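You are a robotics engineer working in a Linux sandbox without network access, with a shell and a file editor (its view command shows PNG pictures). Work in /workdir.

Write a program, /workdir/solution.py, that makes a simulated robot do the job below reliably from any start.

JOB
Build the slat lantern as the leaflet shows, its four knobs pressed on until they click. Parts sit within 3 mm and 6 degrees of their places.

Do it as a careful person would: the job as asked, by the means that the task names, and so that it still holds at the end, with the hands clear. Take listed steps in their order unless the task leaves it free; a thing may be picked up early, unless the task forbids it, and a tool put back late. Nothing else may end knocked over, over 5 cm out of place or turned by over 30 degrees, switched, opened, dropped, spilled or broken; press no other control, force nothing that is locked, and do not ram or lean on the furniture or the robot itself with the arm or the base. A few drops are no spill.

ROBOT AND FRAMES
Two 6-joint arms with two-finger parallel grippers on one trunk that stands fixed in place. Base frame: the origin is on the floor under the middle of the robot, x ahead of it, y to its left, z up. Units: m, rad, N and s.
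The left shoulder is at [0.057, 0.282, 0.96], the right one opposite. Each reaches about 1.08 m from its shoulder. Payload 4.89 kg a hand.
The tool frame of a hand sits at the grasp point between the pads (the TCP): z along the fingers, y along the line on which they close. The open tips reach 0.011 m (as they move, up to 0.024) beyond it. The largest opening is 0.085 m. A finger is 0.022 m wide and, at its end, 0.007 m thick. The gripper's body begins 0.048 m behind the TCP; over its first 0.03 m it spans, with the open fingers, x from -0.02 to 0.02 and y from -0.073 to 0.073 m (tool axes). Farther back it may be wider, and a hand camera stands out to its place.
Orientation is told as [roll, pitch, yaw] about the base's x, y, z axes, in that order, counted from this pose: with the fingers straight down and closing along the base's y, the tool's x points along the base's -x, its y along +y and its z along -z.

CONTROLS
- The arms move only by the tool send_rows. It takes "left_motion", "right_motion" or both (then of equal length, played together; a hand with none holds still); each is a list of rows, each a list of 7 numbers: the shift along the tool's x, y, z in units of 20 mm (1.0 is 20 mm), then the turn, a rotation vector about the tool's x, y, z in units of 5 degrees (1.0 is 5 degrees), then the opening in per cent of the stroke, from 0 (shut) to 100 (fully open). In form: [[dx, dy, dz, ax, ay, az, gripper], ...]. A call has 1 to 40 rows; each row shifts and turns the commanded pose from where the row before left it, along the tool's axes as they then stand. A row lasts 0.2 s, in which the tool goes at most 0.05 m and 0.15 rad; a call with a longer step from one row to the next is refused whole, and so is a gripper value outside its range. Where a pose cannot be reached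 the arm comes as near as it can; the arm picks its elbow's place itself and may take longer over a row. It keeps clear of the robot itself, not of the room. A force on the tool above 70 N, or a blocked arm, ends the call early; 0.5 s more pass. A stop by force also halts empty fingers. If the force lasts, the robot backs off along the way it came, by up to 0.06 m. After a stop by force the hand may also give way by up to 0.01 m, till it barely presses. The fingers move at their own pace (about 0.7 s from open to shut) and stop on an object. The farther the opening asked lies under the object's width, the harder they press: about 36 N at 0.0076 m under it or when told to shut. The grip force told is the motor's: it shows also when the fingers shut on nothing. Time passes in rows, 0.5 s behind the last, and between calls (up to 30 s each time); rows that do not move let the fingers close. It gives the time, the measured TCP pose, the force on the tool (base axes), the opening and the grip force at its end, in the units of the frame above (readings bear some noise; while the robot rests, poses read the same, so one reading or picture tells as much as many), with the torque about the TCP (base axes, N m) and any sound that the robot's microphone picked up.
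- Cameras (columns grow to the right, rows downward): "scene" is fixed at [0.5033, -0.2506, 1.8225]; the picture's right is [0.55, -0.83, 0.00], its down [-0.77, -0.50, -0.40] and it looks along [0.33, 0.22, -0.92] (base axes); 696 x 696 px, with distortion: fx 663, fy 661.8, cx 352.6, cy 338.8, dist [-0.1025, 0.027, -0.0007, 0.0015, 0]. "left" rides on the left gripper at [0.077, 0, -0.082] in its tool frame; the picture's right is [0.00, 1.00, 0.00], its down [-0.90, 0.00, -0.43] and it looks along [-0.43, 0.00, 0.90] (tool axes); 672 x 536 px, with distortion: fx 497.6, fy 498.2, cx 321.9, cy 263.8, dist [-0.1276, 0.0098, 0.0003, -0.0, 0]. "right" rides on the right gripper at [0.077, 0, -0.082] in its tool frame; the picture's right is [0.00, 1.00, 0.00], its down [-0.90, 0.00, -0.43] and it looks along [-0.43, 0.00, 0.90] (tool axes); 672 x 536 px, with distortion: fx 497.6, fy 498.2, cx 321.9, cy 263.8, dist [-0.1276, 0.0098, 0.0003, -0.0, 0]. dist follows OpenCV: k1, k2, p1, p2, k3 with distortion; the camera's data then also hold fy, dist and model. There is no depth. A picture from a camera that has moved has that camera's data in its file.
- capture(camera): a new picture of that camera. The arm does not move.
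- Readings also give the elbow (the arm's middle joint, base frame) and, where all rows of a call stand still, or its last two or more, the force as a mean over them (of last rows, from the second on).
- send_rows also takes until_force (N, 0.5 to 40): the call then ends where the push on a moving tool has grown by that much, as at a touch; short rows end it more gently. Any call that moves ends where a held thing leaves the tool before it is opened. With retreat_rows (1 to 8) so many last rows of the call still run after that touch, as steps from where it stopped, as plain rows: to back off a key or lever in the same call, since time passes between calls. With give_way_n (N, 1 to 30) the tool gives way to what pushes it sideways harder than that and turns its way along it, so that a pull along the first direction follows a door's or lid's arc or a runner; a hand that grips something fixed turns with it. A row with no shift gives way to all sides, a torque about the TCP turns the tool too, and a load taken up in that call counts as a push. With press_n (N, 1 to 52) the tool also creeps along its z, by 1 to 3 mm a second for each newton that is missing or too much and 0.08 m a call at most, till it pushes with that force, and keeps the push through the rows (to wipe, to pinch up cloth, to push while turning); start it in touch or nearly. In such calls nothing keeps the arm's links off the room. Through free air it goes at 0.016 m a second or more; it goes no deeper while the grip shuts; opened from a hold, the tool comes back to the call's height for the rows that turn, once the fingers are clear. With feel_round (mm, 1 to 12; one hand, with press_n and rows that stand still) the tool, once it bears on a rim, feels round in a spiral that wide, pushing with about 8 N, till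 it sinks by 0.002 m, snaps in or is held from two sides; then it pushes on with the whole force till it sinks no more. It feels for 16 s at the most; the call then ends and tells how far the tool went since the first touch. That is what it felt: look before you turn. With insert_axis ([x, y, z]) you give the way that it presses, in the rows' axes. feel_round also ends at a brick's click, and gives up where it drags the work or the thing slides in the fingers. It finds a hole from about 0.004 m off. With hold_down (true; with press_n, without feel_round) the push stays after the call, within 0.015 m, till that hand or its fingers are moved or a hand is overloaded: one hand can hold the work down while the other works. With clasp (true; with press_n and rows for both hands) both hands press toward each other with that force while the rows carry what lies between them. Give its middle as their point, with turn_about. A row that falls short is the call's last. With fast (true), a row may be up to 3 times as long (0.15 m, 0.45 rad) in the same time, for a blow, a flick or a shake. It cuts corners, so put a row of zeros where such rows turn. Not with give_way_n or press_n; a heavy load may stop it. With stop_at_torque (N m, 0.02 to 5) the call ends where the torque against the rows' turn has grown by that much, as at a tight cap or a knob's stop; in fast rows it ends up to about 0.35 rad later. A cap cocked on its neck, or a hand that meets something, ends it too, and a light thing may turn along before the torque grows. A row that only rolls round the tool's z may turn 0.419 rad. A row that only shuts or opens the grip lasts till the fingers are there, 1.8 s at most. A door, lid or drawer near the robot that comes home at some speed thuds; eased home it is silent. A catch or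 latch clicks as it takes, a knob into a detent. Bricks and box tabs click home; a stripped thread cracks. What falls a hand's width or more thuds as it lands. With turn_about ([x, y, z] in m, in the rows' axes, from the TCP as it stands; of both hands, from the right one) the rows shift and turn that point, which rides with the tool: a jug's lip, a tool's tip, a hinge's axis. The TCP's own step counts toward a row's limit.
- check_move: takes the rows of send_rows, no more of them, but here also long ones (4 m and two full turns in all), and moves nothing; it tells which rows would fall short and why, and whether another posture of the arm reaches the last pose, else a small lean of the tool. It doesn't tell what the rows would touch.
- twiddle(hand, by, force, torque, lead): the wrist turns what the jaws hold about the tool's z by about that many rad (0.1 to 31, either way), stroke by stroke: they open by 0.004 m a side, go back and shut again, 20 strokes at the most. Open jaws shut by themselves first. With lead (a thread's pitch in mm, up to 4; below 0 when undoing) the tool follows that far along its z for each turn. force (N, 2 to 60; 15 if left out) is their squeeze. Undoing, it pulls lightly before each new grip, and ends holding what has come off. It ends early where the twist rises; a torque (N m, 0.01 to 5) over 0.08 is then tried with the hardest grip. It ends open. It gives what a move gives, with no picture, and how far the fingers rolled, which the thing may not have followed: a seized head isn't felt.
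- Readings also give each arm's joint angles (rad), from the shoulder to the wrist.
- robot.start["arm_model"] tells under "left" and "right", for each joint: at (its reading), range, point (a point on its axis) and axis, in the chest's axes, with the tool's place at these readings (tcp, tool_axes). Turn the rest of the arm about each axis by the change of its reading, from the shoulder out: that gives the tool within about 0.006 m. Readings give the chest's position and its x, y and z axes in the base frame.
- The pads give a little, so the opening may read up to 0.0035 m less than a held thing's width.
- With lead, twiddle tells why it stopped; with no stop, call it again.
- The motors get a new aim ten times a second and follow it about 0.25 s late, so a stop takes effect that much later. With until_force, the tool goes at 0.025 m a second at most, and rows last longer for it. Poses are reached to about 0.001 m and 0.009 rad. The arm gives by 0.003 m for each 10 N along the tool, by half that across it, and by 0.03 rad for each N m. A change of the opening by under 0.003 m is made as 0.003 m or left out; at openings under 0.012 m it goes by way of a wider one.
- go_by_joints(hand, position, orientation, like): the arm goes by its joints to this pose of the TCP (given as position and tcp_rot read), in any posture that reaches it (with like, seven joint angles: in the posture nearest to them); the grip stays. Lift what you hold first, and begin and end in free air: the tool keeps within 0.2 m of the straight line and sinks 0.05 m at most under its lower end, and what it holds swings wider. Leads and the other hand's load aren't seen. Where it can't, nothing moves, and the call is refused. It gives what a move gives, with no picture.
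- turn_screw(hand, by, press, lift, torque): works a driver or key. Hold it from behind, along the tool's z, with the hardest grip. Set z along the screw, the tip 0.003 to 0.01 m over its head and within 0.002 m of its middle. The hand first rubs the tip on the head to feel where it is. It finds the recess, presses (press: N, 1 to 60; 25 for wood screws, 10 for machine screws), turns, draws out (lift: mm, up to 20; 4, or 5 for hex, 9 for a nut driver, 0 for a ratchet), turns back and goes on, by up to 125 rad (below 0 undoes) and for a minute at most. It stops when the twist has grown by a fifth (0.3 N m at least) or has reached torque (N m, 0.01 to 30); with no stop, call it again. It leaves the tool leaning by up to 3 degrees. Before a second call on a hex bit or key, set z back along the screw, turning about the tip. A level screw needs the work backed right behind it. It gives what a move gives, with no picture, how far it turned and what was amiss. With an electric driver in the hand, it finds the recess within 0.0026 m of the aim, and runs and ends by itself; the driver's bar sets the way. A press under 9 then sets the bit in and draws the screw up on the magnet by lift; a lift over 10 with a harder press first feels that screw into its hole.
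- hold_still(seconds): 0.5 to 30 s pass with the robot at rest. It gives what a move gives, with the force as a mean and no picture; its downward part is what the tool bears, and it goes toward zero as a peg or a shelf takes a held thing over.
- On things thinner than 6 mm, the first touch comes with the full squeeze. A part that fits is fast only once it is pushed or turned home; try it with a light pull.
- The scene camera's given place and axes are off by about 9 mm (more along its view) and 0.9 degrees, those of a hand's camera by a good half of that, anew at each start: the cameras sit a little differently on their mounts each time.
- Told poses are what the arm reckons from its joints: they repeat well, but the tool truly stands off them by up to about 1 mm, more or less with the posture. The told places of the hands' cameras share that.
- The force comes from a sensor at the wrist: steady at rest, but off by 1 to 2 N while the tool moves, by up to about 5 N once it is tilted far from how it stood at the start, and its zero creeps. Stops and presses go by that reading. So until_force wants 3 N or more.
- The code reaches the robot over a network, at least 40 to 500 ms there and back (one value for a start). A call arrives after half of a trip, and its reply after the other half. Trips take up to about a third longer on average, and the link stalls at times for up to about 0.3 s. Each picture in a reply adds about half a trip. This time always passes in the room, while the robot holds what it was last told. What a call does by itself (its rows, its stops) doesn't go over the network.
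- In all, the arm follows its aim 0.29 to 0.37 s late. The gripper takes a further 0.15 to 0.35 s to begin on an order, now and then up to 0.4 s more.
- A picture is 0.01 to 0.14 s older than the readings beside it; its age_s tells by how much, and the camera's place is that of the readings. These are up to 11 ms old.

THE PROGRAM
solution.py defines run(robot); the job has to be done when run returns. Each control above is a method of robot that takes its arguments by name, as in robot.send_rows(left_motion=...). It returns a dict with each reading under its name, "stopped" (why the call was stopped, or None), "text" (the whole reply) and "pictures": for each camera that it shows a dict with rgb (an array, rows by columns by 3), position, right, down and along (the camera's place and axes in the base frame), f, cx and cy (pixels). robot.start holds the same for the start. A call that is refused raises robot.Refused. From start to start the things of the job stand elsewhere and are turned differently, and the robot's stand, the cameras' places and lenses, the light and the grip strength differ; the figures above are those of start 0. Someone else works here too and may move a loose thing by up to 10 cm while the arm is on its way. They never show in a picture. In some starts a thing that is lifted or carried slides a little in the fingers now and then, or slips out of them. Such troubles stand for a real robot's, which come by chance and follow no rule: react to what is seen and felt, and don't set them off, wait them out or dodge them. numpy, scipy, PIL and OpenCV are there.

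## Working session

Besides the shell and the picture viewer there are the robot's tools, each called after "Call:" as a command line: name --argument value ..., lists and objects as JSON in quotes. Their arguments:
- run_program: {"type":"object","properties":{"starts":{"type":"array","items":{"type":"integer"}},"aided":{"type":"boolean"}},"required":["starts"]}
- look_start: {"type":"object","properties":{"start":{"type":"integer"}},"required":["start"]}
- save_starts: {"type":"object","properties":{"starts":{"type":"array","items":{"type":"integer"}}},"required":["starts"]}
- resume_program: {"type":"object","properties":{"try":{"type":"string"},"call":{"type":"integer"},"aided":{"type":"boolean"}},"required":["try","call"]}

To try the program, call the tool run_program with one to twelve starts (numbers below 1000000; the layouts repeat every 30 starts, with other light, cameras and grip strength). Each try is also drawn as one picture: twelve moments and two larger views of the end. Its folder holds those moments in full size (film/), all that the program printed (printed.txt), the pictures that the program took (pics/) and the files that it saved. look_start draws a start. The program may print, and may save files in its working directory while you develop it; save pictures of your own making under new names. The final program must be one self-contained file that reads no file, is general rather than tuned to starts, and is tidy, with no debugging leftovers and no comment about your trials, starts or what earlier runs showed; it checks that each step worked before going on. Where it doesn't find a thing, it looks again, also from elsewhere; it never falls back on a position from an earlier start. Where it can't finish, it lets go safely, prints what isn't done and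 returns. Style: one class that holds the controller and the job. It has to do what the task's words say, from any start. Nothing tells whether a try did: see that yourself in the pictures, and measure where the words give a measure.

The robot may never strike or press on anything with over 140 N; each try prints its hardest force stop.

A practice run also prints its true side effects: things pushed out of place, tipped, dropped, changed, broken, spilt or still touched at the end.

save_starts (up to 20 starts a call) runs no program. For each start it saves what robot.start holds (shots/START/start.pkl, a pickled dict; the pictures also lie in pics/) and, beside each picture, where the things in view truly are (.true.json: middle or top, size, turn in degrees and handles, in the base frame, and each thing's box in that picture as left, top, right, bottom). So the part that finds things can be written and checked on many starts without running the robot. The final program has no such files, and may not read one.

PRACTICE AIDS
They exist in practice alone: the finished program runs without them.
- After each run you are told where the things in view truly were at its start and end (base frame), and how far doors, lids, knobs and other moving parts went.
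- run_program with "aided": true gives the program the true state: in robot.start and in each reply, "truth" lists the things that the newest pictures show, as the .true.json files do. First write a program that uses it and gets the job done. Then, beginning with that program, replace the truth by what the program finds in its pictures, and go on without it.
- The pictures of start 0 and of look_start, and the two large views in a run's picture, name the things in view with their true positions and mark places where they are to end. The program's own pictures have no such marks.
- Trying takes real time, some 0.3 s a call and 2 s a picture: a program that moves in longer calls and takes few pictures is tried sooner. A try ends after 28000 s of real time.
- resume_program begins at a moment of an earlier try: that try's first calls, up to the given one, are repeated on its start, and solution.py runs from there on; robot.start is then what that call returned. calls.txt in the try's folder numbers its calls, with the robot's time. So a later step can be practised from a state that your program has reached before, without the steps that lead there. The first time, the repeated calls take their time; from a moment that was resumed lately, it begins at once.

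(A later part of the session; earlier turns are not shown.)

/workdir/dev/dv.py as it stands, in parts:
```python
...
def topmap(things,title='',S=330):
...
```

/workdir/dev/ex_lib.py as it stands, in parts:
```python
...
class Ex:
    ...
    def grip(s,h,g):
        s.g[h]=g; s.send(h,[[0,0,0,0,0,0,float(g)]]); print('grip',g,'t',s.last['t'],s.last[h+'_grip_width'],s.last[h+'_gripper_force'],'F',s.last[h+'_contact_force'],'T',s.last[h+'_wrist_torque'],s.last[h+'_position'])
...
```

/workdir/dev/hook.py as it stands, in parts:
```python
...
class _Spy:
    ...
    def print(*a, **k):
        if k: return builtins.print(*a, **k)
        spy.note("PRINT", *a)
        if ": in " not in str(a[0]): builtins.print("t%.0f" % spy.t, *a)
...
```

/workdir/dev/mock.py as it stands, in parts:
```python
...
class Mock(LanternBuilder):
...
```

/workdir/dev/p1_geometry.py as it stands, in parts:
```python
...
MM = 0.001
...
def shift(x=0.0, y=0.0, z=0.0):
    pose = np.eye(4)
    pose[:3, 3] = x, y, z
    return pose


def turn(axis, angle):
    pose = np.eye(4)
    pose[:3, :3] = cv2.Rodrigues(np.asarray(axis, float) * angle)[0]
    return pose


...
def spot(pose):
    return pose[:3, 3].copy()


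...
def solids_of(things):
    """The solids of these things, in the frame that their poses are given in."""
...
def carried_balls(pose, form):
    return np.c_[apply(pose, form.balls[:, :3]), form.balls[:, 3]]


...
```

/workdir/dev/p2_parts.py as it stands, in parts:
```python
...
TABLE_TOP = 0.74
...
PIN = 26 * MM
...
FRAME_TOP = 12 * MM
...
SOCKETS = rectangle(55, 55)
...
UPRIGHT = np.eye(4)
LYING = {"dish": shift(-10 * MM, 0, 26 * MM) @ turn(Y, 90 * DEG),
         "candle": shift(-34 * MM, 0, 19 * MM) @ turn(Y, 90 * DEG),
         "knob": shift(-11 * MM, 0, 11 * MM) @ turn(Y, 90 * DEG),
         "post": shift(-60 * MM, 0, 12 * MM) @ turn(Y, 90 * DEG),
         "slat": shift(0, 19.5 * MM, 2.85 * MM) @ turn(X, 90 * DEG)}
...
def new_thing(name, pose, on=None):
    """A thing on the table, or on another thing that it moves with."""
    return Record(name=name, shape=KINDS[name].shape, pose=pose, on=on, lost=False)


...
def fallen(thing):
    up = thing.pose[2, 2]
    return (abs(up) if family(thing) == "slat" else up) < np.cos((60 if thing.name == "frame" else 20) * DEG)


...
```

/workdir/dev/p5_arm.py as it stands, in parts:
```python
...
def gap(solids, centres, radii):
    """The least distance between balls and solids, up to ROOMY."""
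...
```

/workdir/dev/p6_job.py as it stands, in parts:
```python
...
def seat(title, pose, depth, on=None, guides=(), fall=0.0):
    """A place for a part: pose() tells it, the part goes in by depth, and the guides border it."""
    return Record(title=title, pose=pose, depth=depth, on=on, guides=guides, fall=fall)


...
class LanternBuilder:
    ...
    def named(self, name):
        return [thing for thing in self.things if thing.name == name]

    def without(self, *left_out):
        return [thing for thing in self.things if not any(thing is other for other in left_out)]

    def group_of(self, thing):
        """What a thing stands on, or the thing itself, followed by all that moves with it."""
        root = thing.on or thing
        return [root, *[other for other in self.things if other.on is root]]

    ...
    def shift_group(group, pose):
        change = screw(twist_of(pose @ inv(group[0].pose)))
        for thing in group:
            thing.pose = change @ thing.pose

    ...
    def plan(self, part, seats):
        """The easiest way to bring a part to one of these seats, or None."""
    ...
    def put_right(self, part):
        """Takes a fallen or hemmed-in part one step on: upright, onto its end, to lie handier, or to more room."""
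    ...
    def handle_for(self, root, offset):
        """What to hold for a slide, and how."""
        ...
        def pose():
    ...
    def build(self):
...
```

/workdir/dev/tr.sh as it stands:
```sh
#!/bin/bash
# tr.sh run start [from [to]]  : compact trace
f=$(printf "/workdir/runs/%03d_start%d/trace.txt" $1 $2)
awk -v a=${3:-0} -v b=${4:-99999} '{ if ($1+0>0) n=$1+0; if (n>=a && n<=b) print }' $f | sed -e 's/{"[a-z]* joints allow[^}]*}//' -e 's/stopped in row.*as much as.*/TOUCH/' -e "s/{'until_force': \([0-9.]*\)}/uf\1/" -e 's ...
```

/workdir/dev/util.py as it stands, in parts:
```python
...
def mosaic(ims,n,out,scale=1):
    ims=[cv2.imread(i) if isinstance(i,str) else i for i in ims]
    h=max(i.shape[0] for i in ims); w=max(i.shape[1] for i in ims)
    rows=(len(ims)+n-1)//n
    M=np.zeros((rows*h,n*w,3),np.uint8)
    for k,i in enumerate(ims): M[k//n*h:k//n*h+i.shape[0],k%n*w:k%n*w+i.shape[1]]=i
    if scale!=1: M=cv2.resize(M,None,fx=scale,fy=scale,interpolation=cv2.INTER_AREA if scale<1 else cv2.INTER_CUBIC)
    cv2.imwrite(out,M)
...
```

```bash
cd /workdir; for s in 120 125 131; do echo == $s; grep "FOUND\|PRINT\|TAKE" runs/028_start$s/trace.txt | grep -v ": in " | sed 's/  */ /g; s/, /,/g' | awk '/slipped|slid|looking/{c=6} c>0{print; c--}' | cut -c1-120; done
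```

```text
== 120
PRINT the teal slat has slipped out of the fingers
PRINT looking for the teal slat
 FOUND teal slat ([848.8,102.6,758.2],'z',[1.0,0.09,-0.0],'x',[-0.09,1.0,0.0]) 0.91/471
 TAKE teal slat left w39 tilt 40->50 its rack cost 1.2
 TAKE teal slat left w6 tilt 60->30 its rack cost 1.1
PRINT the teal slat has slipped out of the fingers
PRINT looking for the teal slat
 FOUND teal slat ([853.4,134.9,758.7],'z',[0.98,0.19,-0.0],'x',[-0.19,0.98,-0.0]) 0.99/35
 TAKE teal slat left w39 tilt 40->50 its rack cost 1.2
PRINT the teal slat has slipped out of the fingers
PRINT looking for the teal slat
 FOUND teal slat ([910.7,222.2,750.6],'z',[-1.0,0.06,0.02],'x',[0.05,0.99,-0.16]) 0.82/365
 TAKE teal slat left w39 tilt 49->50 its rack cost 1.7
 TAKE teal slat left w6 tilt 60->30 its rack cost 1.1
PRINT looking for the slat rack
PRINT looking for the teal slat
 FOUND teal slat ([931.2,101.1,794.1],'z',[-0.03,1.0,0.0],'x',[0.08,0.0,1.0]) 0.92/422
 TAKE teal slat left w6 tilt 60->30 its rack cost 1.3
 TAKE teal slat left w6 tilt 0->0 the left grooves cost 0.1
 TAKE teal slat left w6 tilt 10->10 the back grooves cost 0.6
 TAKE teal slat left w6 tilt 0->0 the right grooves cost 0.2
PRINT the teal slat has slipped out of the fingers
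PRINT looking for the teal slat
 FOUND teal slat ([710.5,107.8,745.2],'z',[0.0,0.01,1.0],'x',[0.05,-1.0,0.01]) 0.98/299
 TAKE teal slat left w6 tilt 1->0 the right grooves cost 0.2
 TAKE frame left w16 tilt 0->0 its place over the pins cost 0.3
 TAKE knob right w22 tilt 0->0 its place on a pin cost 1.1
 TAKE knob right w22 tilt 0->0 its place on a pin cost 1.0
PRINT the knob has slipped out of the fingers
PRINT looking for the knob
 FOUND knob ([908.2,-305.2,750.2],'z',[0.94,0.35,0.0],'x',[0.0,0.0,-1.0]) 0.90/248
 TAKE knob right w24 tilt 30->15 a spare place cost 0.2
 TAKE knob right w22 tilt 60->30 a spare place cost 0.9
 TAKE knob right w22 tilt 0->0 its place on a pin cost 1.0
PRINT The lantern is built.
== 125
PRINT the corner post has slid in the fingers
PRINT looking for the corner post
 FOUND corner post ([846.1,-275.1,764.8],'z',[0.0,0.0,1.0],'x',[-0.21,-0.98,0.0]) 0.94/746
 TAKE corner post right w24 tilt 0->0 the back left socket cost 0.2
 TAKE door post right w24 tilt 0->0 the front right socket cost 0.1
 TAKE door post right w24 tilt 0->0 the front left socket cost 0.4
 TAKE red slat left w6 tilt 0->0 the left grooves cost 1.2
PRINT the yellow slat has slipped out of the fingers
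PRINT looking for the yellow slat
 FOUND yellow slat ([906.8,161.3,747.3],'z',[-0.0,-0.01,1.0],'x',[0.08,-1.0,-0.01]) 0.92/359
 TAKE yellow slat left w6 tilt 9->10 the left grooves cost 0.5
PRINT the yellow slat has slipped out of the fingers
PRINT looking for the yellow slat
 FOUND yellow slat ([954.1,172.7,742.2],'z',[-0.86,-0.07,0.5],'x',[0.08,-1.0,0.0]) 1.00/6
PRINT looking for the yellow slat
 FOUND yellow slat ([959.5,174.0,743.5],'z',[-1.0,-0.05,0.0],'x',[0.05,-1.0,0.0]) 0.87/974
PRINT looking for the yellow slat
 FOUND yellow slat ([916.3,276.0,743.6],'z',[1.0,0.06,-0.0],'x',[-0.06,1.0,0.0]) 1.00/148
 TAKE yellow slat left w39 tilt 40->50 its rack cost 1.2
 TAKE yellow slat left w6 tilt 60->30 its rack cost 1.0
 TAKE yellow slat left w6 tilt 0->0 the left grooves cost 0.2
 TAKE yellow slat left w6 tilt 0->0 the back grooves cost 0.6
PRINT the yellow slat has slipped out of the fingers
PRINT looking for the yellow slat
 FOUND yellow slat ([711.2,192.0,750.0],'z',[-0.09,-0.11,0.99],'x',[-0.05,0.99,0.11]) 0.94/391
 TAKE yellow slat right w6 tilt 8->0 the right grooves cost 0.8
 TAKE teal slat left w6 tilt 0->0 the left grooves cost 0.2
 TAKE teal slat left w6 tilt 0->0 the back grooves cost 0.3
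 TAKE teal slat left w6 tilt 0->0 the right grooves cost 0.5
== 131
PRINT looking for the knob
 FOUND knob ([639.8,-78.8,740.3],'z',[-0.0,-0.0,1.0],'x',[1.0,-0.0,0.0]) 1.00/196
 TAKE knob left w22 tilt 0->0 a spare place cost 0.0
 TAKE dish right w52 tilt 0->0 the recess cost 0.0
 TAKE candle right w38 tilt 0->0 the dish cost 0.0
PRINT the candle has slipped out of the fingers
PRINT looking for the candle
 FOUND candle ([671.4,-197.8,739.1],'z',[-0.0,0.0,1.0],'x',[0.97,0.26,0.0]) 0.93/241
 TAKE candle right w38 tilt 0->0 the dish cost 0.0
PRINT the candle has slid in the fingers
PRINT looking for the candle
 FOUND candle ([671.7,-196.7,739.4],'z',[-0.0,0.0,1.0],'x',[0.97,0.26,0.0]) 0.89/242
 TAKE candle right w38 tilt 0->0 the dish cost 0.0
 TAKE corner post right w24 tilt 0->0 the back left socket cost 0.1
 TAKE corner post right w24 tilt 10->10 the back right socket cost 0.4
 TAKE door post right w24 tilt 0->0 the front right socket cost 0.3
PRINT the knob has slipped out of the fingers
PRINT looking for the knob
 FOUND knob ([756.2,-164.7,741.5],'z',[0.0,-0.0,1.0],'x',[1.0,0.0,-0.0]) 0.84/135
PRINT the knob can't be taken up
PRINT the knob can't be taken up
PRINT the knob can't be taken up
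PRINT looking for the knob
 FOUND knob ([791.7,-161.3,750.6],'z',[-0.98,-0.18,0.0],'x',[-0.0,-0.0,-1.0]) 0.86/134
 TAKE knob right w24 tilt 45->30 a spare place cost 2.0
 TAKE knob right w22 tilt 60->30 a spare place cost 0.9
 TAKE knob right w22 tilt 0->0 its place on a pin cost 1.1
 TAKE knob right w22 tilt 30->30 its place on a pin cost 2.1
```

```bash
cd /workdir/dev; W=190 ./tr.sh 28 131 > ../tmp/t.txt; n=$(grep -n "knob has slipped" ../tmp/t.txt | head -1 | cut -d: -f1); sed -n "$((n-12)),$((n+85))p" ../tmp/t.txt | sed 's/install\/bring\/step\///' | grep -v "LOOK#\|overview" | cut -c1-135
```

```text
653 t1125 R carry/take/take/reach_for r6 uf6.0 p [775.2,-285.8,768.8] F [0.0,0.9,-1.0] w 38.3 
 refit knob d [-0.27,-0.23,0.26] [0.0,0.0,-0.0] sup 0.96/72
655 t1126 R carry/take/take/reach_for r2 p [774.2,-285.9,768.7] F [-0.2,1.1,-1.1] w 38.3 
656 t1128 R carry/take/take/shut_on/set_opening r1 p [774.2,-285.9,768.6] F [-0.2,1.1,-1.0] w 21.9 
657 t1130 R carry/take/take r4 p [774.1,-285.7,780.9] F [-0.3,1.4,-1.2] w 21.9 
 fit_load knob d [-0.06,-0.19,-0.18] [-0.23,-0.0,0.0] sup 0.80/24 0.79/24 0.77/24
659 t1132 R carry/put/travel r19 p [774.6,-282.8,978.9] F [-0.6,1.2,-1.6] w 0.0 stopped in row 8 (right hand): the held thing left the 
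 TEXT 't: 1132.3\nleft_position: [0.5378,0.4199,1.1189]\nleft_tcp_rot: [-0.001,0.0,0.0]\nleft_contact_force: [0.4,-0.9,0.1]\nleft_wrist
660 t1134 R carry/put/travel/let_go/set_opening r1 p [774.5,-282.4,979.0] F [-0.2,1.1,-1.5] w 38.1 
661 t1136 R carry/put/travel/let_go/back_off r7 p [774.4,-282.4,1049.3] F [-0.1,0.6,-1.1] w 38.1 
PRINT the knob has slipped out of the fingers
PRINT looking for the knob
662 t1139 R carry/locate/glances/peer/travel r10 p [784.5,-299.0,959.6] F [0.5,0.7,-0.5] w 85.3 
664 t1143 R carry/locate/glances/peer/travel r11 p [789.5,-282.9,960.0] F [-0.6,1.2,-0.8] w 85.3 
666 t1146 R carry/locate/glances/peer/travel r11 p [779.4,-272.1,960.1] F [0.2,0.9,-1.3] w 85.3 
 FOUND knob ([756.2,-164.7,741.5],'z',[0.0,-0.0,1.0],'x',[1.0,0.0,-0.0]) 0.84/135
PRINT the knob can't be taken up
PRINT the knob can't be taken up
 refit slat rack d [0.02,0.27,0.0] [0.06,-0.09,0.13] sup 0.93/1494
 refit base d [0.8,-0.01,-1.0] [-0.07,-0.05,-0.03] sup 0.76/2050
 refit post rack d [0.3,1.03,0.56] [-0.01,-0.01,-0.75] sup 0.82/393
 refit knob d [0.57,-0.51,0.29] [0.0,0.0,-0.0] sup 0.58/162 0.57/162
 refit knob d [-0.38,-0.01,0.12] [0.0,-0.0,0.0] sup 0.91/204
 refit knob d [0.13,0.35,0.54] [-0.0,-0.0,-0.0] sup 0.99/134
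PRINT the knob can't be taken up
 refit slat rack d [0.75,0.31,0.44] [0.03,-0.06,-0.06] sup 0.84/1487
 refit slat rack d [0.75,0.31,0.44] [0.03,-0.06,-0.06] sup 0.84/1487
 refit base d [0.08,0.09,0.13] [-0.05,-0.02,0.02] sup 0.81/2051
 refit post rack d [0.39,0.54,-1.43] [-0.0,-0.01,-0.02] sup 0.98/394
 refit knob d [-0.39,-0.39,0.45] [0.0,0.0,0.0] sup 0.57/175 0.57/175
 refit knob d [0.3,0.3,-0.44] [-0.0,-0.0,0.0] sup 0.95/212
 refit knob d [0.63,-0.27,0.58] [-0.0,0.0,-0.0] sup 0.98/134
688 t1216 R carry/bring_nearer/put_right/free/nudge/travel r15 p [730.4,-172.8,810.0] F [-0.2,0.7,-0.5] w 0.0 
689 t1219 R carry/bring_nearer/put_right/free/nudge r14 uf4.0 p [731.8,-174.3,773.4] F [0.4,0.9,-1.2] w 0.0 
690 t1222 R carry/bring_nearer/put_right/free/nudge r8 uf8.0 p [754.8,-166.2,773.5] F [-0.1,0.7,-1.1] w 0.0 
691 t1224 R carry/bring_nearer/put_right/free/nudge r7 p [754.6,-166.1,844.2] F [0.1,1.1,-1.5] w 0.0 
 refit slat rack d [-0.29,-0.41,-0.82] [0.03,0.0,-0.01] sup 0.77/1476
 refit slat rack d [-0.29,-0.41,-0.82] [0.03,0.0,-0.01] sup 0.77/1476
 refit base d [0.67,-0.35,-0.17] [0.0,-0.06,-0.01] sup 0.66/2082 0.66/2082
 refit post rack d [0.33,-0.63,1.01] [-0.0,0.0,-0.12] sup 0.80/390
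 refit knob d [0.47,-0.92,0.35] [-0.0,-0.0,0.0] sup 0.84/201
 refit knob d [-0.14,-0.05,0.25] [-0.0,-0.0,-0.0] sup 0.86/134
PRINT looking for the knob
702 t1250 R carry/bring_nearer/put_right/free/locate/glances/peer/travel r12 p [767.2,-176.1,960.0] F [0.0,0.2,-1.1] w 85.3 
704 t1253 R carry/bring_nearer/put_right/free/locate/glances/peer/travel r11 p [770.4,-160.6,960.2] F [-0.5,0.5,-1.4] w 85.3 
706 t1256 R carry/bring_nearer/put_right/free/locate/glances/peer/travel r11 p [757.2,-150.9,959.8] F [0.0,0.9,-1.1] w 85.3 
 FOUND knob ([791.7,-161.3,750.6],'z',[-0.98,-0.18,0.0],'x',[-0.0,-0.0,-1.0]) 0.86/134
 refit slat rack d [-0.39,0.06,0.62] [0.0,0.02,0.07] sup 0.98/1489
 refit base d [-0.68,-0.11,0.27] [-0.05,0.02,0.1] sup 0.82/2055
 refit post rack d [-0.02,0.58,-1.23] [0.0,-0.01,0.06] sup 0.96/390
```

View /workdir/runs/028_start131/film.png

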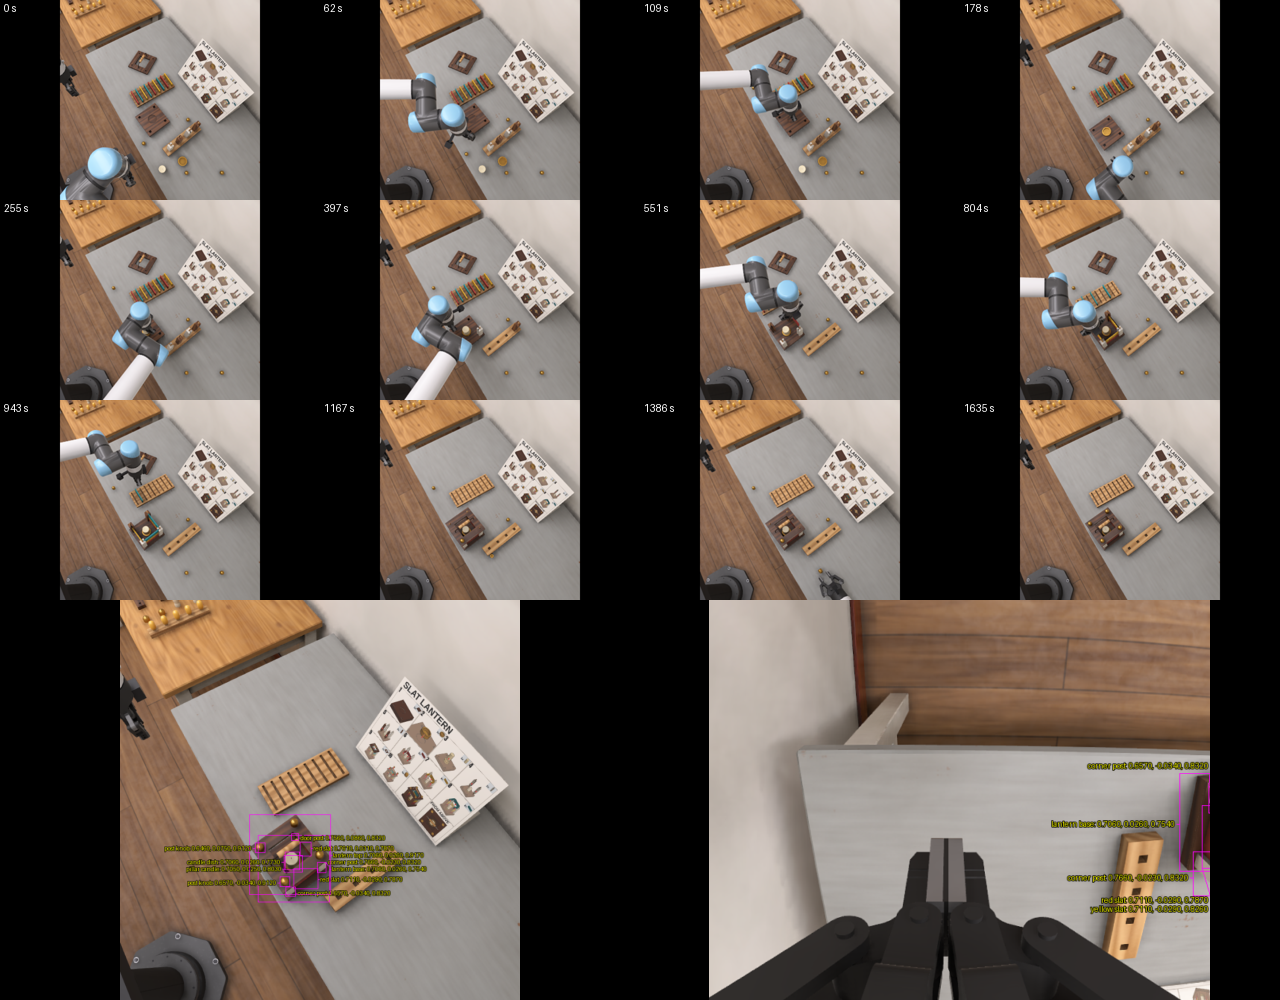

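```bash
cd /workdir/dev; cat t60.py; cat mock.py | head -70; ls ../runs/*/states.pkl
```

```text
from dv import *
# random fallen parts, ideal nudges: t60.py seed N
rng=np.random.default_rng(int(sys.argv[1])); res=[]
CASES=[('teal slat',19,93,225),('yellow slat',19,89,190),('knob',19,86,200),('knob',19,95,192),('corner post',19,88,45),('candle',19,91,36),('yellow slat',19,86,98)]
ims=[]
for i in range(int(sys.argv[2])):
    name,run,st,k=CASES[i%len(CASES)]; B=builder(run,st,k)
    part=sorted([t for t in B.things if t.name==name and t.on is not B.base],key=lambda t:(bool(t.on),not fallen(t)))[0]; part.on=None; known=B.without(part); fam=family(part)
    while 1:
        side=1 if fam=='slat' else -1
        p=spot(B.base.pose)*(1,1,0)+(rng.normal(.05,.09),side*rng.normal(.08,.1),TABLE_TOP)
        rack=B.named('slat rack')[0]
        if fam in('slat','knob') and distances(solids_of([rack]),p[None]+.005*Z).min()<-.002: p[2]+=.0158
        part.pose=shift(*p)@turn(Z,rng.uniform(0,7))@LYING[fam]; b=carried_balls(part.pose,part.shape)
        if gap(solids_of(known),b[:,:3],b[:,3])>-.0006 and b[:,0].min()>B.table.pose[0,3] and p[0]<1.03: break
    im=topmap([B.table]+B.things,'',S=400); log=[]
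    def carry(p,seats):
        w=B.plan(p,seats); log.append('c' if p is part else 'N'); arm=w.arm
        a,b=p.pose@w.start@w.grip.pose,raised(w.seat.pose()@w.way@w.grip.pose,B.entry(p,w.seat))
        arm.opening=w.grip.opening; arm.width=arm.opening; arm.tool=arm.rest; B.travel(arm,within_reach(arm,[a@shift(z=-BACK_OFF)])[0])
        arm.load,arm.grip,arm.width,arm.tool=p,w.grip.pose,w.grip.width,raised(a,B.depth_of(p)+HOVER)
        try: B.travel(arm,b)
        finally: arm.load=None; arm.tool=arm.rest
        p.pose=w.seat.pose()@w.way; p.on=w.seat.on; return True
    def send(arm,tools,**k): arm.tool=tools[-1]
    def nudge(m): log.append('d' if m.drawn else 'p'); B.nudged.append(m); part.pose=shift(*m.offset)@part.pose
    def slide(r,o,keep=()):
        log.append('S'); B.handle_for(r,o); B.shift_group(B.group_of(r),shift(*o)@r.pose)
        if part.pose[2,3]>.757 and fam=='slat': part.pose=shift(*o)@part.pose
    B.carry,B.nudge,B.slide,B.send=carry,nudge,slide,send; B.review=B.locate=B.read_grooves=lambda *a:0
    for a in B.arms: a.tool=a.rest
    for j in range(9):
        if not fallen(part): break
        try: B.put_right(part)
        except RuntimeError as e: log.append('['+str(e)[-18:]+']'); break
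    res.append(fam[0]+':'+''.join(log)+('' if not fallen(part) else '!FAIL'))
    if fallen(part): im=im[60:,130:390].copy(); cv2.putText(im,str(i),(4,16),0,.55,(0,0,0),2); ims.append(im)
print(*res)
if ims: mosaic(ims,5,'../tmp/a.png',1.1)
from dv import *
import traceback,io,contextlib
import dv; dv.focused=lambda v,p:v
LY=pickle.load(open('layouts.pkl','rb'))
class Mock(LanternBuilder):
    def __init__(s,st):
        s.st=st; s.rows=0; s.log=[]; s.minc=1
        r={}
        for h,y in(('left',.36),('right',-.36)): r.update({h+'_position':[.54,y,1.12],h+'_tcp_rot':[0,0,0],h+'_grip_width':.085,h+'_contact_force':[0,0,0]})
        LanternBuilder.__init__(s,Record(start=r))
        for a,m in zip(s.arms,LY[st][1]): a.mount.pose=m
    def survey(s):
        K=[new_thing(*k) for k in LY[s.st][0]]; s.table=K[0]; s.things=K[1:]; s.base,=s.named('base')
        for f in('post','slat'):
            for t in K:
                if family(t)==f: t.on=s.named(f+' rack')[0]
        P=sorted([t for t in K if family(t)=='post'],key=lambda t:t.pose[0,3])
        for p,a in zip(P,(0,90,-90,-90)): p.pose=moved_to(p.on.pose@turn(Z,a*DEG),spot(p.pose))
    def send(s,arm,tools,**o):
        T=np.array(tools); s.rows+=len(T)+4
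        P=[arm.tool,*T]
        for a,b in zip(P,P[1:]): assert norm(spot(a)-spot(b))<0.0499 and angle_between(a,b)<0.1499,(norm(spot(a)-spot(b)),angle_between(a,b))
        st=posture(arm,T); assert st.stretch.max()<0.8085 and abs(st.roll).max()<2.95,(st.stretch.max(),st.roll)
        arm.tool=screw(twist_of(T[-1]))
        arm.width=arm.opening if not arm.load else GRIPS[family(arm.load)][0].width
        if arm.load: arm.load.pose=arm.tool@inv(arm.grip)
        s.clicked=s.clicked or 'press_n' in o
        return o.get('until_force') and arm.opening==0 and not arm.load and arm.tool[2,3]>.9
    def shut_on(s,arm,part,grip): arm.opening=0; arm.width=grip.width
    def look(s,arm): s.rows+=1
    def read_grooves(s,*a): pass
    def review(s,*a): s.log.append('REVIEW')
    def refit(s,*a): return True
    def fit_load(s,*a): return True
    def take(s,way,part):
        s.log.append('%s%s%d%s'%(part.name[0]+family(part)[0],way.arm.name[0].upper(),way.grip.cost*40,'(%.1f)'%way.cost if way.cost>2.2 else '')+('*' if way.seat.on is None else '')); return LanternBuilder.take(s,way,part)
    def slide(s,root,offset,*a):
        if norm(offset)>0.012: s.log.append('[%s %d %d]'%(root.name[:4],*offset[:2]*1e3))
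        return LanternBuilder.slide(s,root,offset,*a)
def one(st):
    m=Mock(st); t0=time.time(); err=''
    try:
        with contextlib.redirect_stdout(io.StringIO()): m.build()
    except Exception as e:
        err='FAIL '+repr(e)+str([f.name for f in traceback.extract_tb(e.__traceback__)][2:])
    short=[l for l in m.log if not(l[-2:] in('L0','R0'))]
    return '%d: %ds cpu %ds %s %s'%(st,m.rows*.2,time.time()-t0,' '.join(short),err),topmap([m.table]+m.things,str(st),300)
if __name__=='__main__':
    from multiprocessing import Pool
    ims=[]
    with Pool(2) as p:
        for s,im in p.imap(one,[int(a) for a in sys.argv[1:]] or range(30)): print(s,flush=True); ims.append(im)
    mosaic(ims,5,'../tmp/a.png')
../runs/010_start0/states.pkl
../runs/010_start1/states.pkl
../runs/010_start3/states.pkl
../runs/012_start12/states.pkl
../runs/012_start13/states.pkl
../runs/012_start14/states.pkl
../runs/012_start7/states.pkl
../runs/019_start84/states.pkl
../runs/019_start91/states.pkl
../runs/020_start84/states.pkl
../runs/021_start86/states.pkl
../runs/022_start89/states.pkl
../runs/023_start93/states.pkl
../runs/024_start95/states.pkl
../runs/025_start86/states.pkl
../runs/026_start100/states.pkl
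../runs/026_start109/states.pkl
../runs/029_start127/states.pkl
```

```bash
cd /workdir/dev; export OMP_NUM_THREADS=1; cat > t75.py <<'E'
from mock import *
# knobs against walls: t75.py seed N
def staged(st):
    f=f'../tmp/stage{st}.pkl'
    if not os.path.exists(f):
        m=Mock(st); inst=m.install
        def install(p,s):
            if p.name=='knob': raise StopIteration
            inst(p,s)
        m.install=install
        try:
            with contextlib.redirect_stdout(io.StringIO()): m.build()
        except StopIteration: pass
        pickle.dump([(t.name,t.pose,next((i for i,o in enumerate(m.things) if o is t.on),None)) for t in m.things+[m.table]],open(f,'wb'))
    snap=pickle.load(open(f,'rb')); B=Mock(st); T=[new_thing(n,P) for n,P,_ in snap]
    for t,(n,P,i) in zip(T,snap): t.on=T[i] if i is not None else None
    B.table=T.pop(); B.things=T; B.base=B.named('base')[0]; return B
def case(i):
    rng=np.random.default_rng(i); B=staged(i%10*3+2); part=B.named('knob')[0]; known=B.without(part)
    wall=B.named(['post rack','base','post rack','slat rack','base'][i//10%5])[0]; up=rng.random()<.3
    while 1:
        p=spot(wall.pose)*(1,1,0)+(rng.uniform(-.16,.16),rng.uniform(-.13,.13),TABLE_TOP)
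        part.pose=shift(*p)@turn(Z,rng.uniform(0,7))@(UPRIGHT if up else LYING['knob']); b=carried_balls(part.pose,part.shape)
        if -.0005<gap(solids_of(known),b[:,:3],b[:,3]) and gap(solids_of([wall]),b[:,:3],b[:,3])<.002 and b[:,0].min()>B.table.pose[0,3] and p[0]<1.0: break
    log=[]; t0=time.time(); frame=B.named('frame')[0]
    goal=[seat('pin',lambda:frame.pose@shift(*SOCKETS[0]*MM,FRAME_TOP),PIN-FRAME_TOP,B.base,[frame])]
    def carry(p,seats):
        w=B.plan(p,seats); log.append('c'+('s' if w.grip.room<0 else '')); p.pose=w.seat.pose()@w.way; p.on=w.seat.on; return True
    def nudge(m): log.append('p'); B.nudged.append(m); part.pose=shift(*m.offset)@part.pose
    def slide(r,o,keep=()): log.append('S'); B.handle_for(r,o); B.shift_group(B.group_of(r),shift(*o)@r.pose)
    B.carry,B.nudge,B.slide=carry,nudge,slide; B.review=B.locate=lambda *a:0
    for j in range(8):
        if not fallen(part) and B.plan(part,goal): carry(part,goal); break
        try: B.put_right(part)
        except RuntimeError as e: log.append('['+str(e)[-8:]+']'); break
    return '%d%s%s:%s%s'%(i,wall.name[0],'U' if up else 'L',''.join(log),'' if part.on else '!FAIL'),time.time()-t0,part.on is None and topmap([B.table]+B.things,str(i),S=400)
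if __name__=='__main__':
    from multiprocessing import Pool
    with Pool(2) as p:
        p.map(int,[]); R=p.map(case,range(int(sys.argv[1]),int(sys.argv[2])),1)
    print(*[r[0] for r in R]); print('fail',sum('FAIL' in r[0] for r in R),'max cpu %.0f'%max(r[1] for r in R))
    ims=[r[2] for r in R if r[2] is not False]
    if ims: mosaic(ims,4,'../tmp/a.png',.8)
E
python -c "
from t75 import *
for s in range(2,30,3): staged(s)"; timeout 450 python t75.py 0 100
```

```text
(no output)
```

```bash
cd /workdir/dev; export OMP_NUM_THREADS=1; ls ../tmp/stage*; time timeout 500 python t75.py 0 20
```

```text
../tmp/stage11.pkl
../tmp/stage14.pkl
../tmp/stage17.pkl
../tmp/stage2.pkl
../tmp/stage20.pkl
../tmp/stage23.pkl
../tmp/stage26.pkl
../tmp/stage29.pkl
../tmp/stage5.pkl
../tmp/stage8.pkl
0pL:[taken up]!FAIL 1pL:Sccc 2pU:Sc 3pU:Sc 4pL:Sccc 5pL:Sccc 6pL:Sccc 7pL:Sccc 8pL:Sccc 9pL:Scc 10bL:[taken up]!FAIL 11bU:c 12bU:[taken up]!FAIL 13bL:[taken up]!FAIL 14bL:[taken up]!FAIL 15bL:[taken up]!FAIL 16bL:S[taken up]!FAIL 17bL:[taken up]!FAIL 18bL:pccc 19bL:ccc
fail 8 max cpu 64
real	4m37.115s
user	8m35.765s
sys	0m0.326s
```

View /workdir/tmp/a.png

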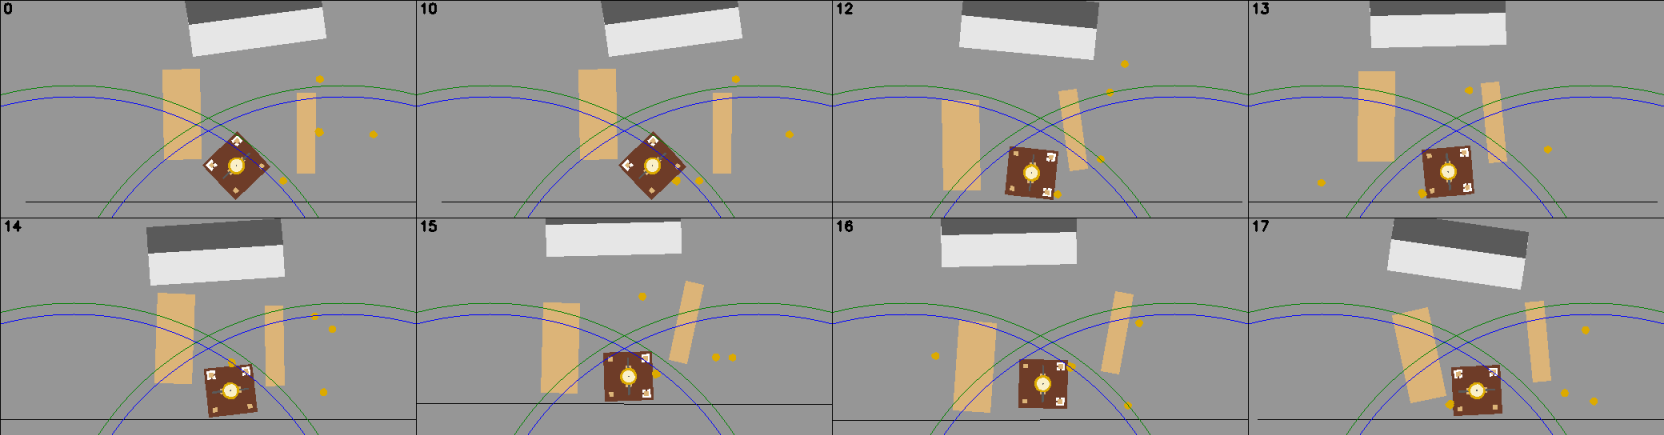

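```bash
cd /workdir/dev; ls; wc -l p*.py; cat mk.sh; cat t75.py
```

```text
dv.py
e1.py
e10.py
e11.py
e12.py
e13.py
e14.py
e15.py
e16.py
e17.py
e18.py
e19.py
e2.py
e20.py
e21.py
e22.py
e23.py
e24.py
e25.py
e3.py
e4.py
e5.py
e6.py
e7.py
ed.py
ex4.py
ex_lib.py
hook.py
layouts.pkl
mk.sh
mock.py
mock2.py
mock3.py
near.py
old
ortho.py
p1_geometry.py
p2_parts.py
p3_vision.py
p4_search.py
p5.v5.bak
p5_arm.py
p6_job.py
p6_job.v4.bak
p6_job.v5.bak
p6_job.v7.bak
res.py
scen.py
scen2.py
sup.py
sv.py
t10.py
t11.py
t12.py
t13.out
t13.py
t14.py
t15.py
t20.py
t21.py
t22.py
t23.py
t24.py
t25.py
t26.py
t27.py
t28.py
t30.py
t31.py
t32.py
t33.py
t40.py
t41.py
t42.py
t43.py
t44.py
t45.py
t46.py
t47.py
t48.py
t49.py
t50.py
t51.py
t52.py
t53.py
t54.py
t55.py
t56.py
t57.py
t58.py
t59.py
t60.py
t61.py
t62.py
t63.py
t64.py
t65.py
t66.py
t67.py
t68.py
t69.py
t70.py
t71.py
t72.py
t73.py
t74.py
t75.py
t8.py
t9.py
tr.sh
util.py
v7
v8
v9
wrap.py
   254 p1_geometry.py
   204 p2_parts.py
   213 p3_vision.py
   362 p4_search.py
   265 p5_arm.py
   970 p6_job.py
  2268 total
#!/bin/bash
cd /workdir/dev
if [ "$1" = final ]; then cat p[1-9]_*.py > ../solution.py; else cat p[1-9]_*.py hook.py > ../solution.py; fi
python -m py_compile ../solution.py && wc -l ../solution.py
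from mock import *
# knobs against walls: t75.py seed N
def staged(st):
    f=f'../tmp/stage{st}.pkl'
    if not os.path.exists(f):
        m=Mock(st); inst=m.install
        def install(p,s):
            if p.name=='knob': raise StopIteration
            inst(p,s)
        m.install=install
        try:
            with contextlib.redirect_stdout(io.StringIO()): m.build()
        except StopIteration: pass
        pickle.dump([(t.name,t.pose,next((i for i,o in enumerate(m.things) if o is t.on),None)) for t in m.things+[m.table]],open(f,'wb'))
    snap=pickle.load(open(f,'rb')); B=Mock(st); T=[new_thing(n,P) for n,P,_ in snap]
    for t,(n,P,i) in zip(T,snap): t.on=T[i] if i is not None else None
    B.table=T.pop(); B.things=T; B.base=B.named('base')[0]; return B
def case(i):
    rng=np.random.default_rng(i); B=staged(i%10*3+2); part=B.named('knob')[0]; known=B.without(part)
    wall=B.named(['post rack','base','post rack','slat rack','base'][i//10%5])[0]; up=rng.random()<.3
    while 1:
        p=spot(wall.pose)*(1,1,0)+(rng.uniform(-.16,.16),rng.uniform(-.13,.13),TABLE_TOP)
        part.pose=shift(*p)@turn(Z,rng.uniform(0,7))@(UPRIGHT if up else LYING['knob']); b=carried_balls(part.pose,part.shape)
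        if -.0005<gap(solids_of(known),b[:,:3],b[:,3]) and gap(solids_of([wall]),b[:,:3],b[:,3])<.002 and b[:,0].min()>B.table.pose[0,3] and p[0]<1.0: break
    log=[]; t0=time.time(); frame=B.named('frame')[0]
    goal=[seat('pin',lambda:frame.pose@shift(*SOCKETS[0]*MM,FRAME_TOP),PIN-FRAME_TOP,B.base,[frame])]
    def carry(p,seats):
        w=B.plan(p,seats); log.append('c'+('s' if w.grip.room<0 else '')); p.pose=w.seat.pose()@w.way; p.on=w.seat.on; return True
    def nudge(m): log.append('p'); B.nudged.append(m); part.pose=shift(*m.offset)@part.pose
    def slide(r,o,keep=()): log.append('S'); B.handle_for(r,o); B.shift_group(B.group_of(r),shift(*o)@r.pose)
    B.carry,B.nudge,B.slide=carry,nudge,slide; B.review=B.locate=lambda *a:0
    for j in range(8):
        if not fallen(part) and B.plan(part,goal): carry(part,goal); break
        try: B.put_right(part)
        except RuntimeError as e: log.append('['+str(e)[-8:]+']'); break
    return '%d%s%s:%s%s'%(i,wall.name[0],'U' if up else 'L',''.join(log),'' if part.on else '!FAIL'),time.time()-t0,part.on is None and topmap([B.table]+B.things,str(i),S=400)
if __name__=='__main__':
    from multiprocessing import Pool
    with Pool(2) as p:
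        p.map(int,[]); R=p.map(case,range(int(sys.argv[1]),int(sys.argv[2])),1)
    print(*[r[0] for r in R]); print('fail',sum('FAIL' in r[0] for r in R),'max cpu %.0f'%max(r[1] for r in R))
    ims=[r[2] for r in R if r[2] is not False]
    if ims: mosaic(ims,4,'../tmp/a.png',.8)
```

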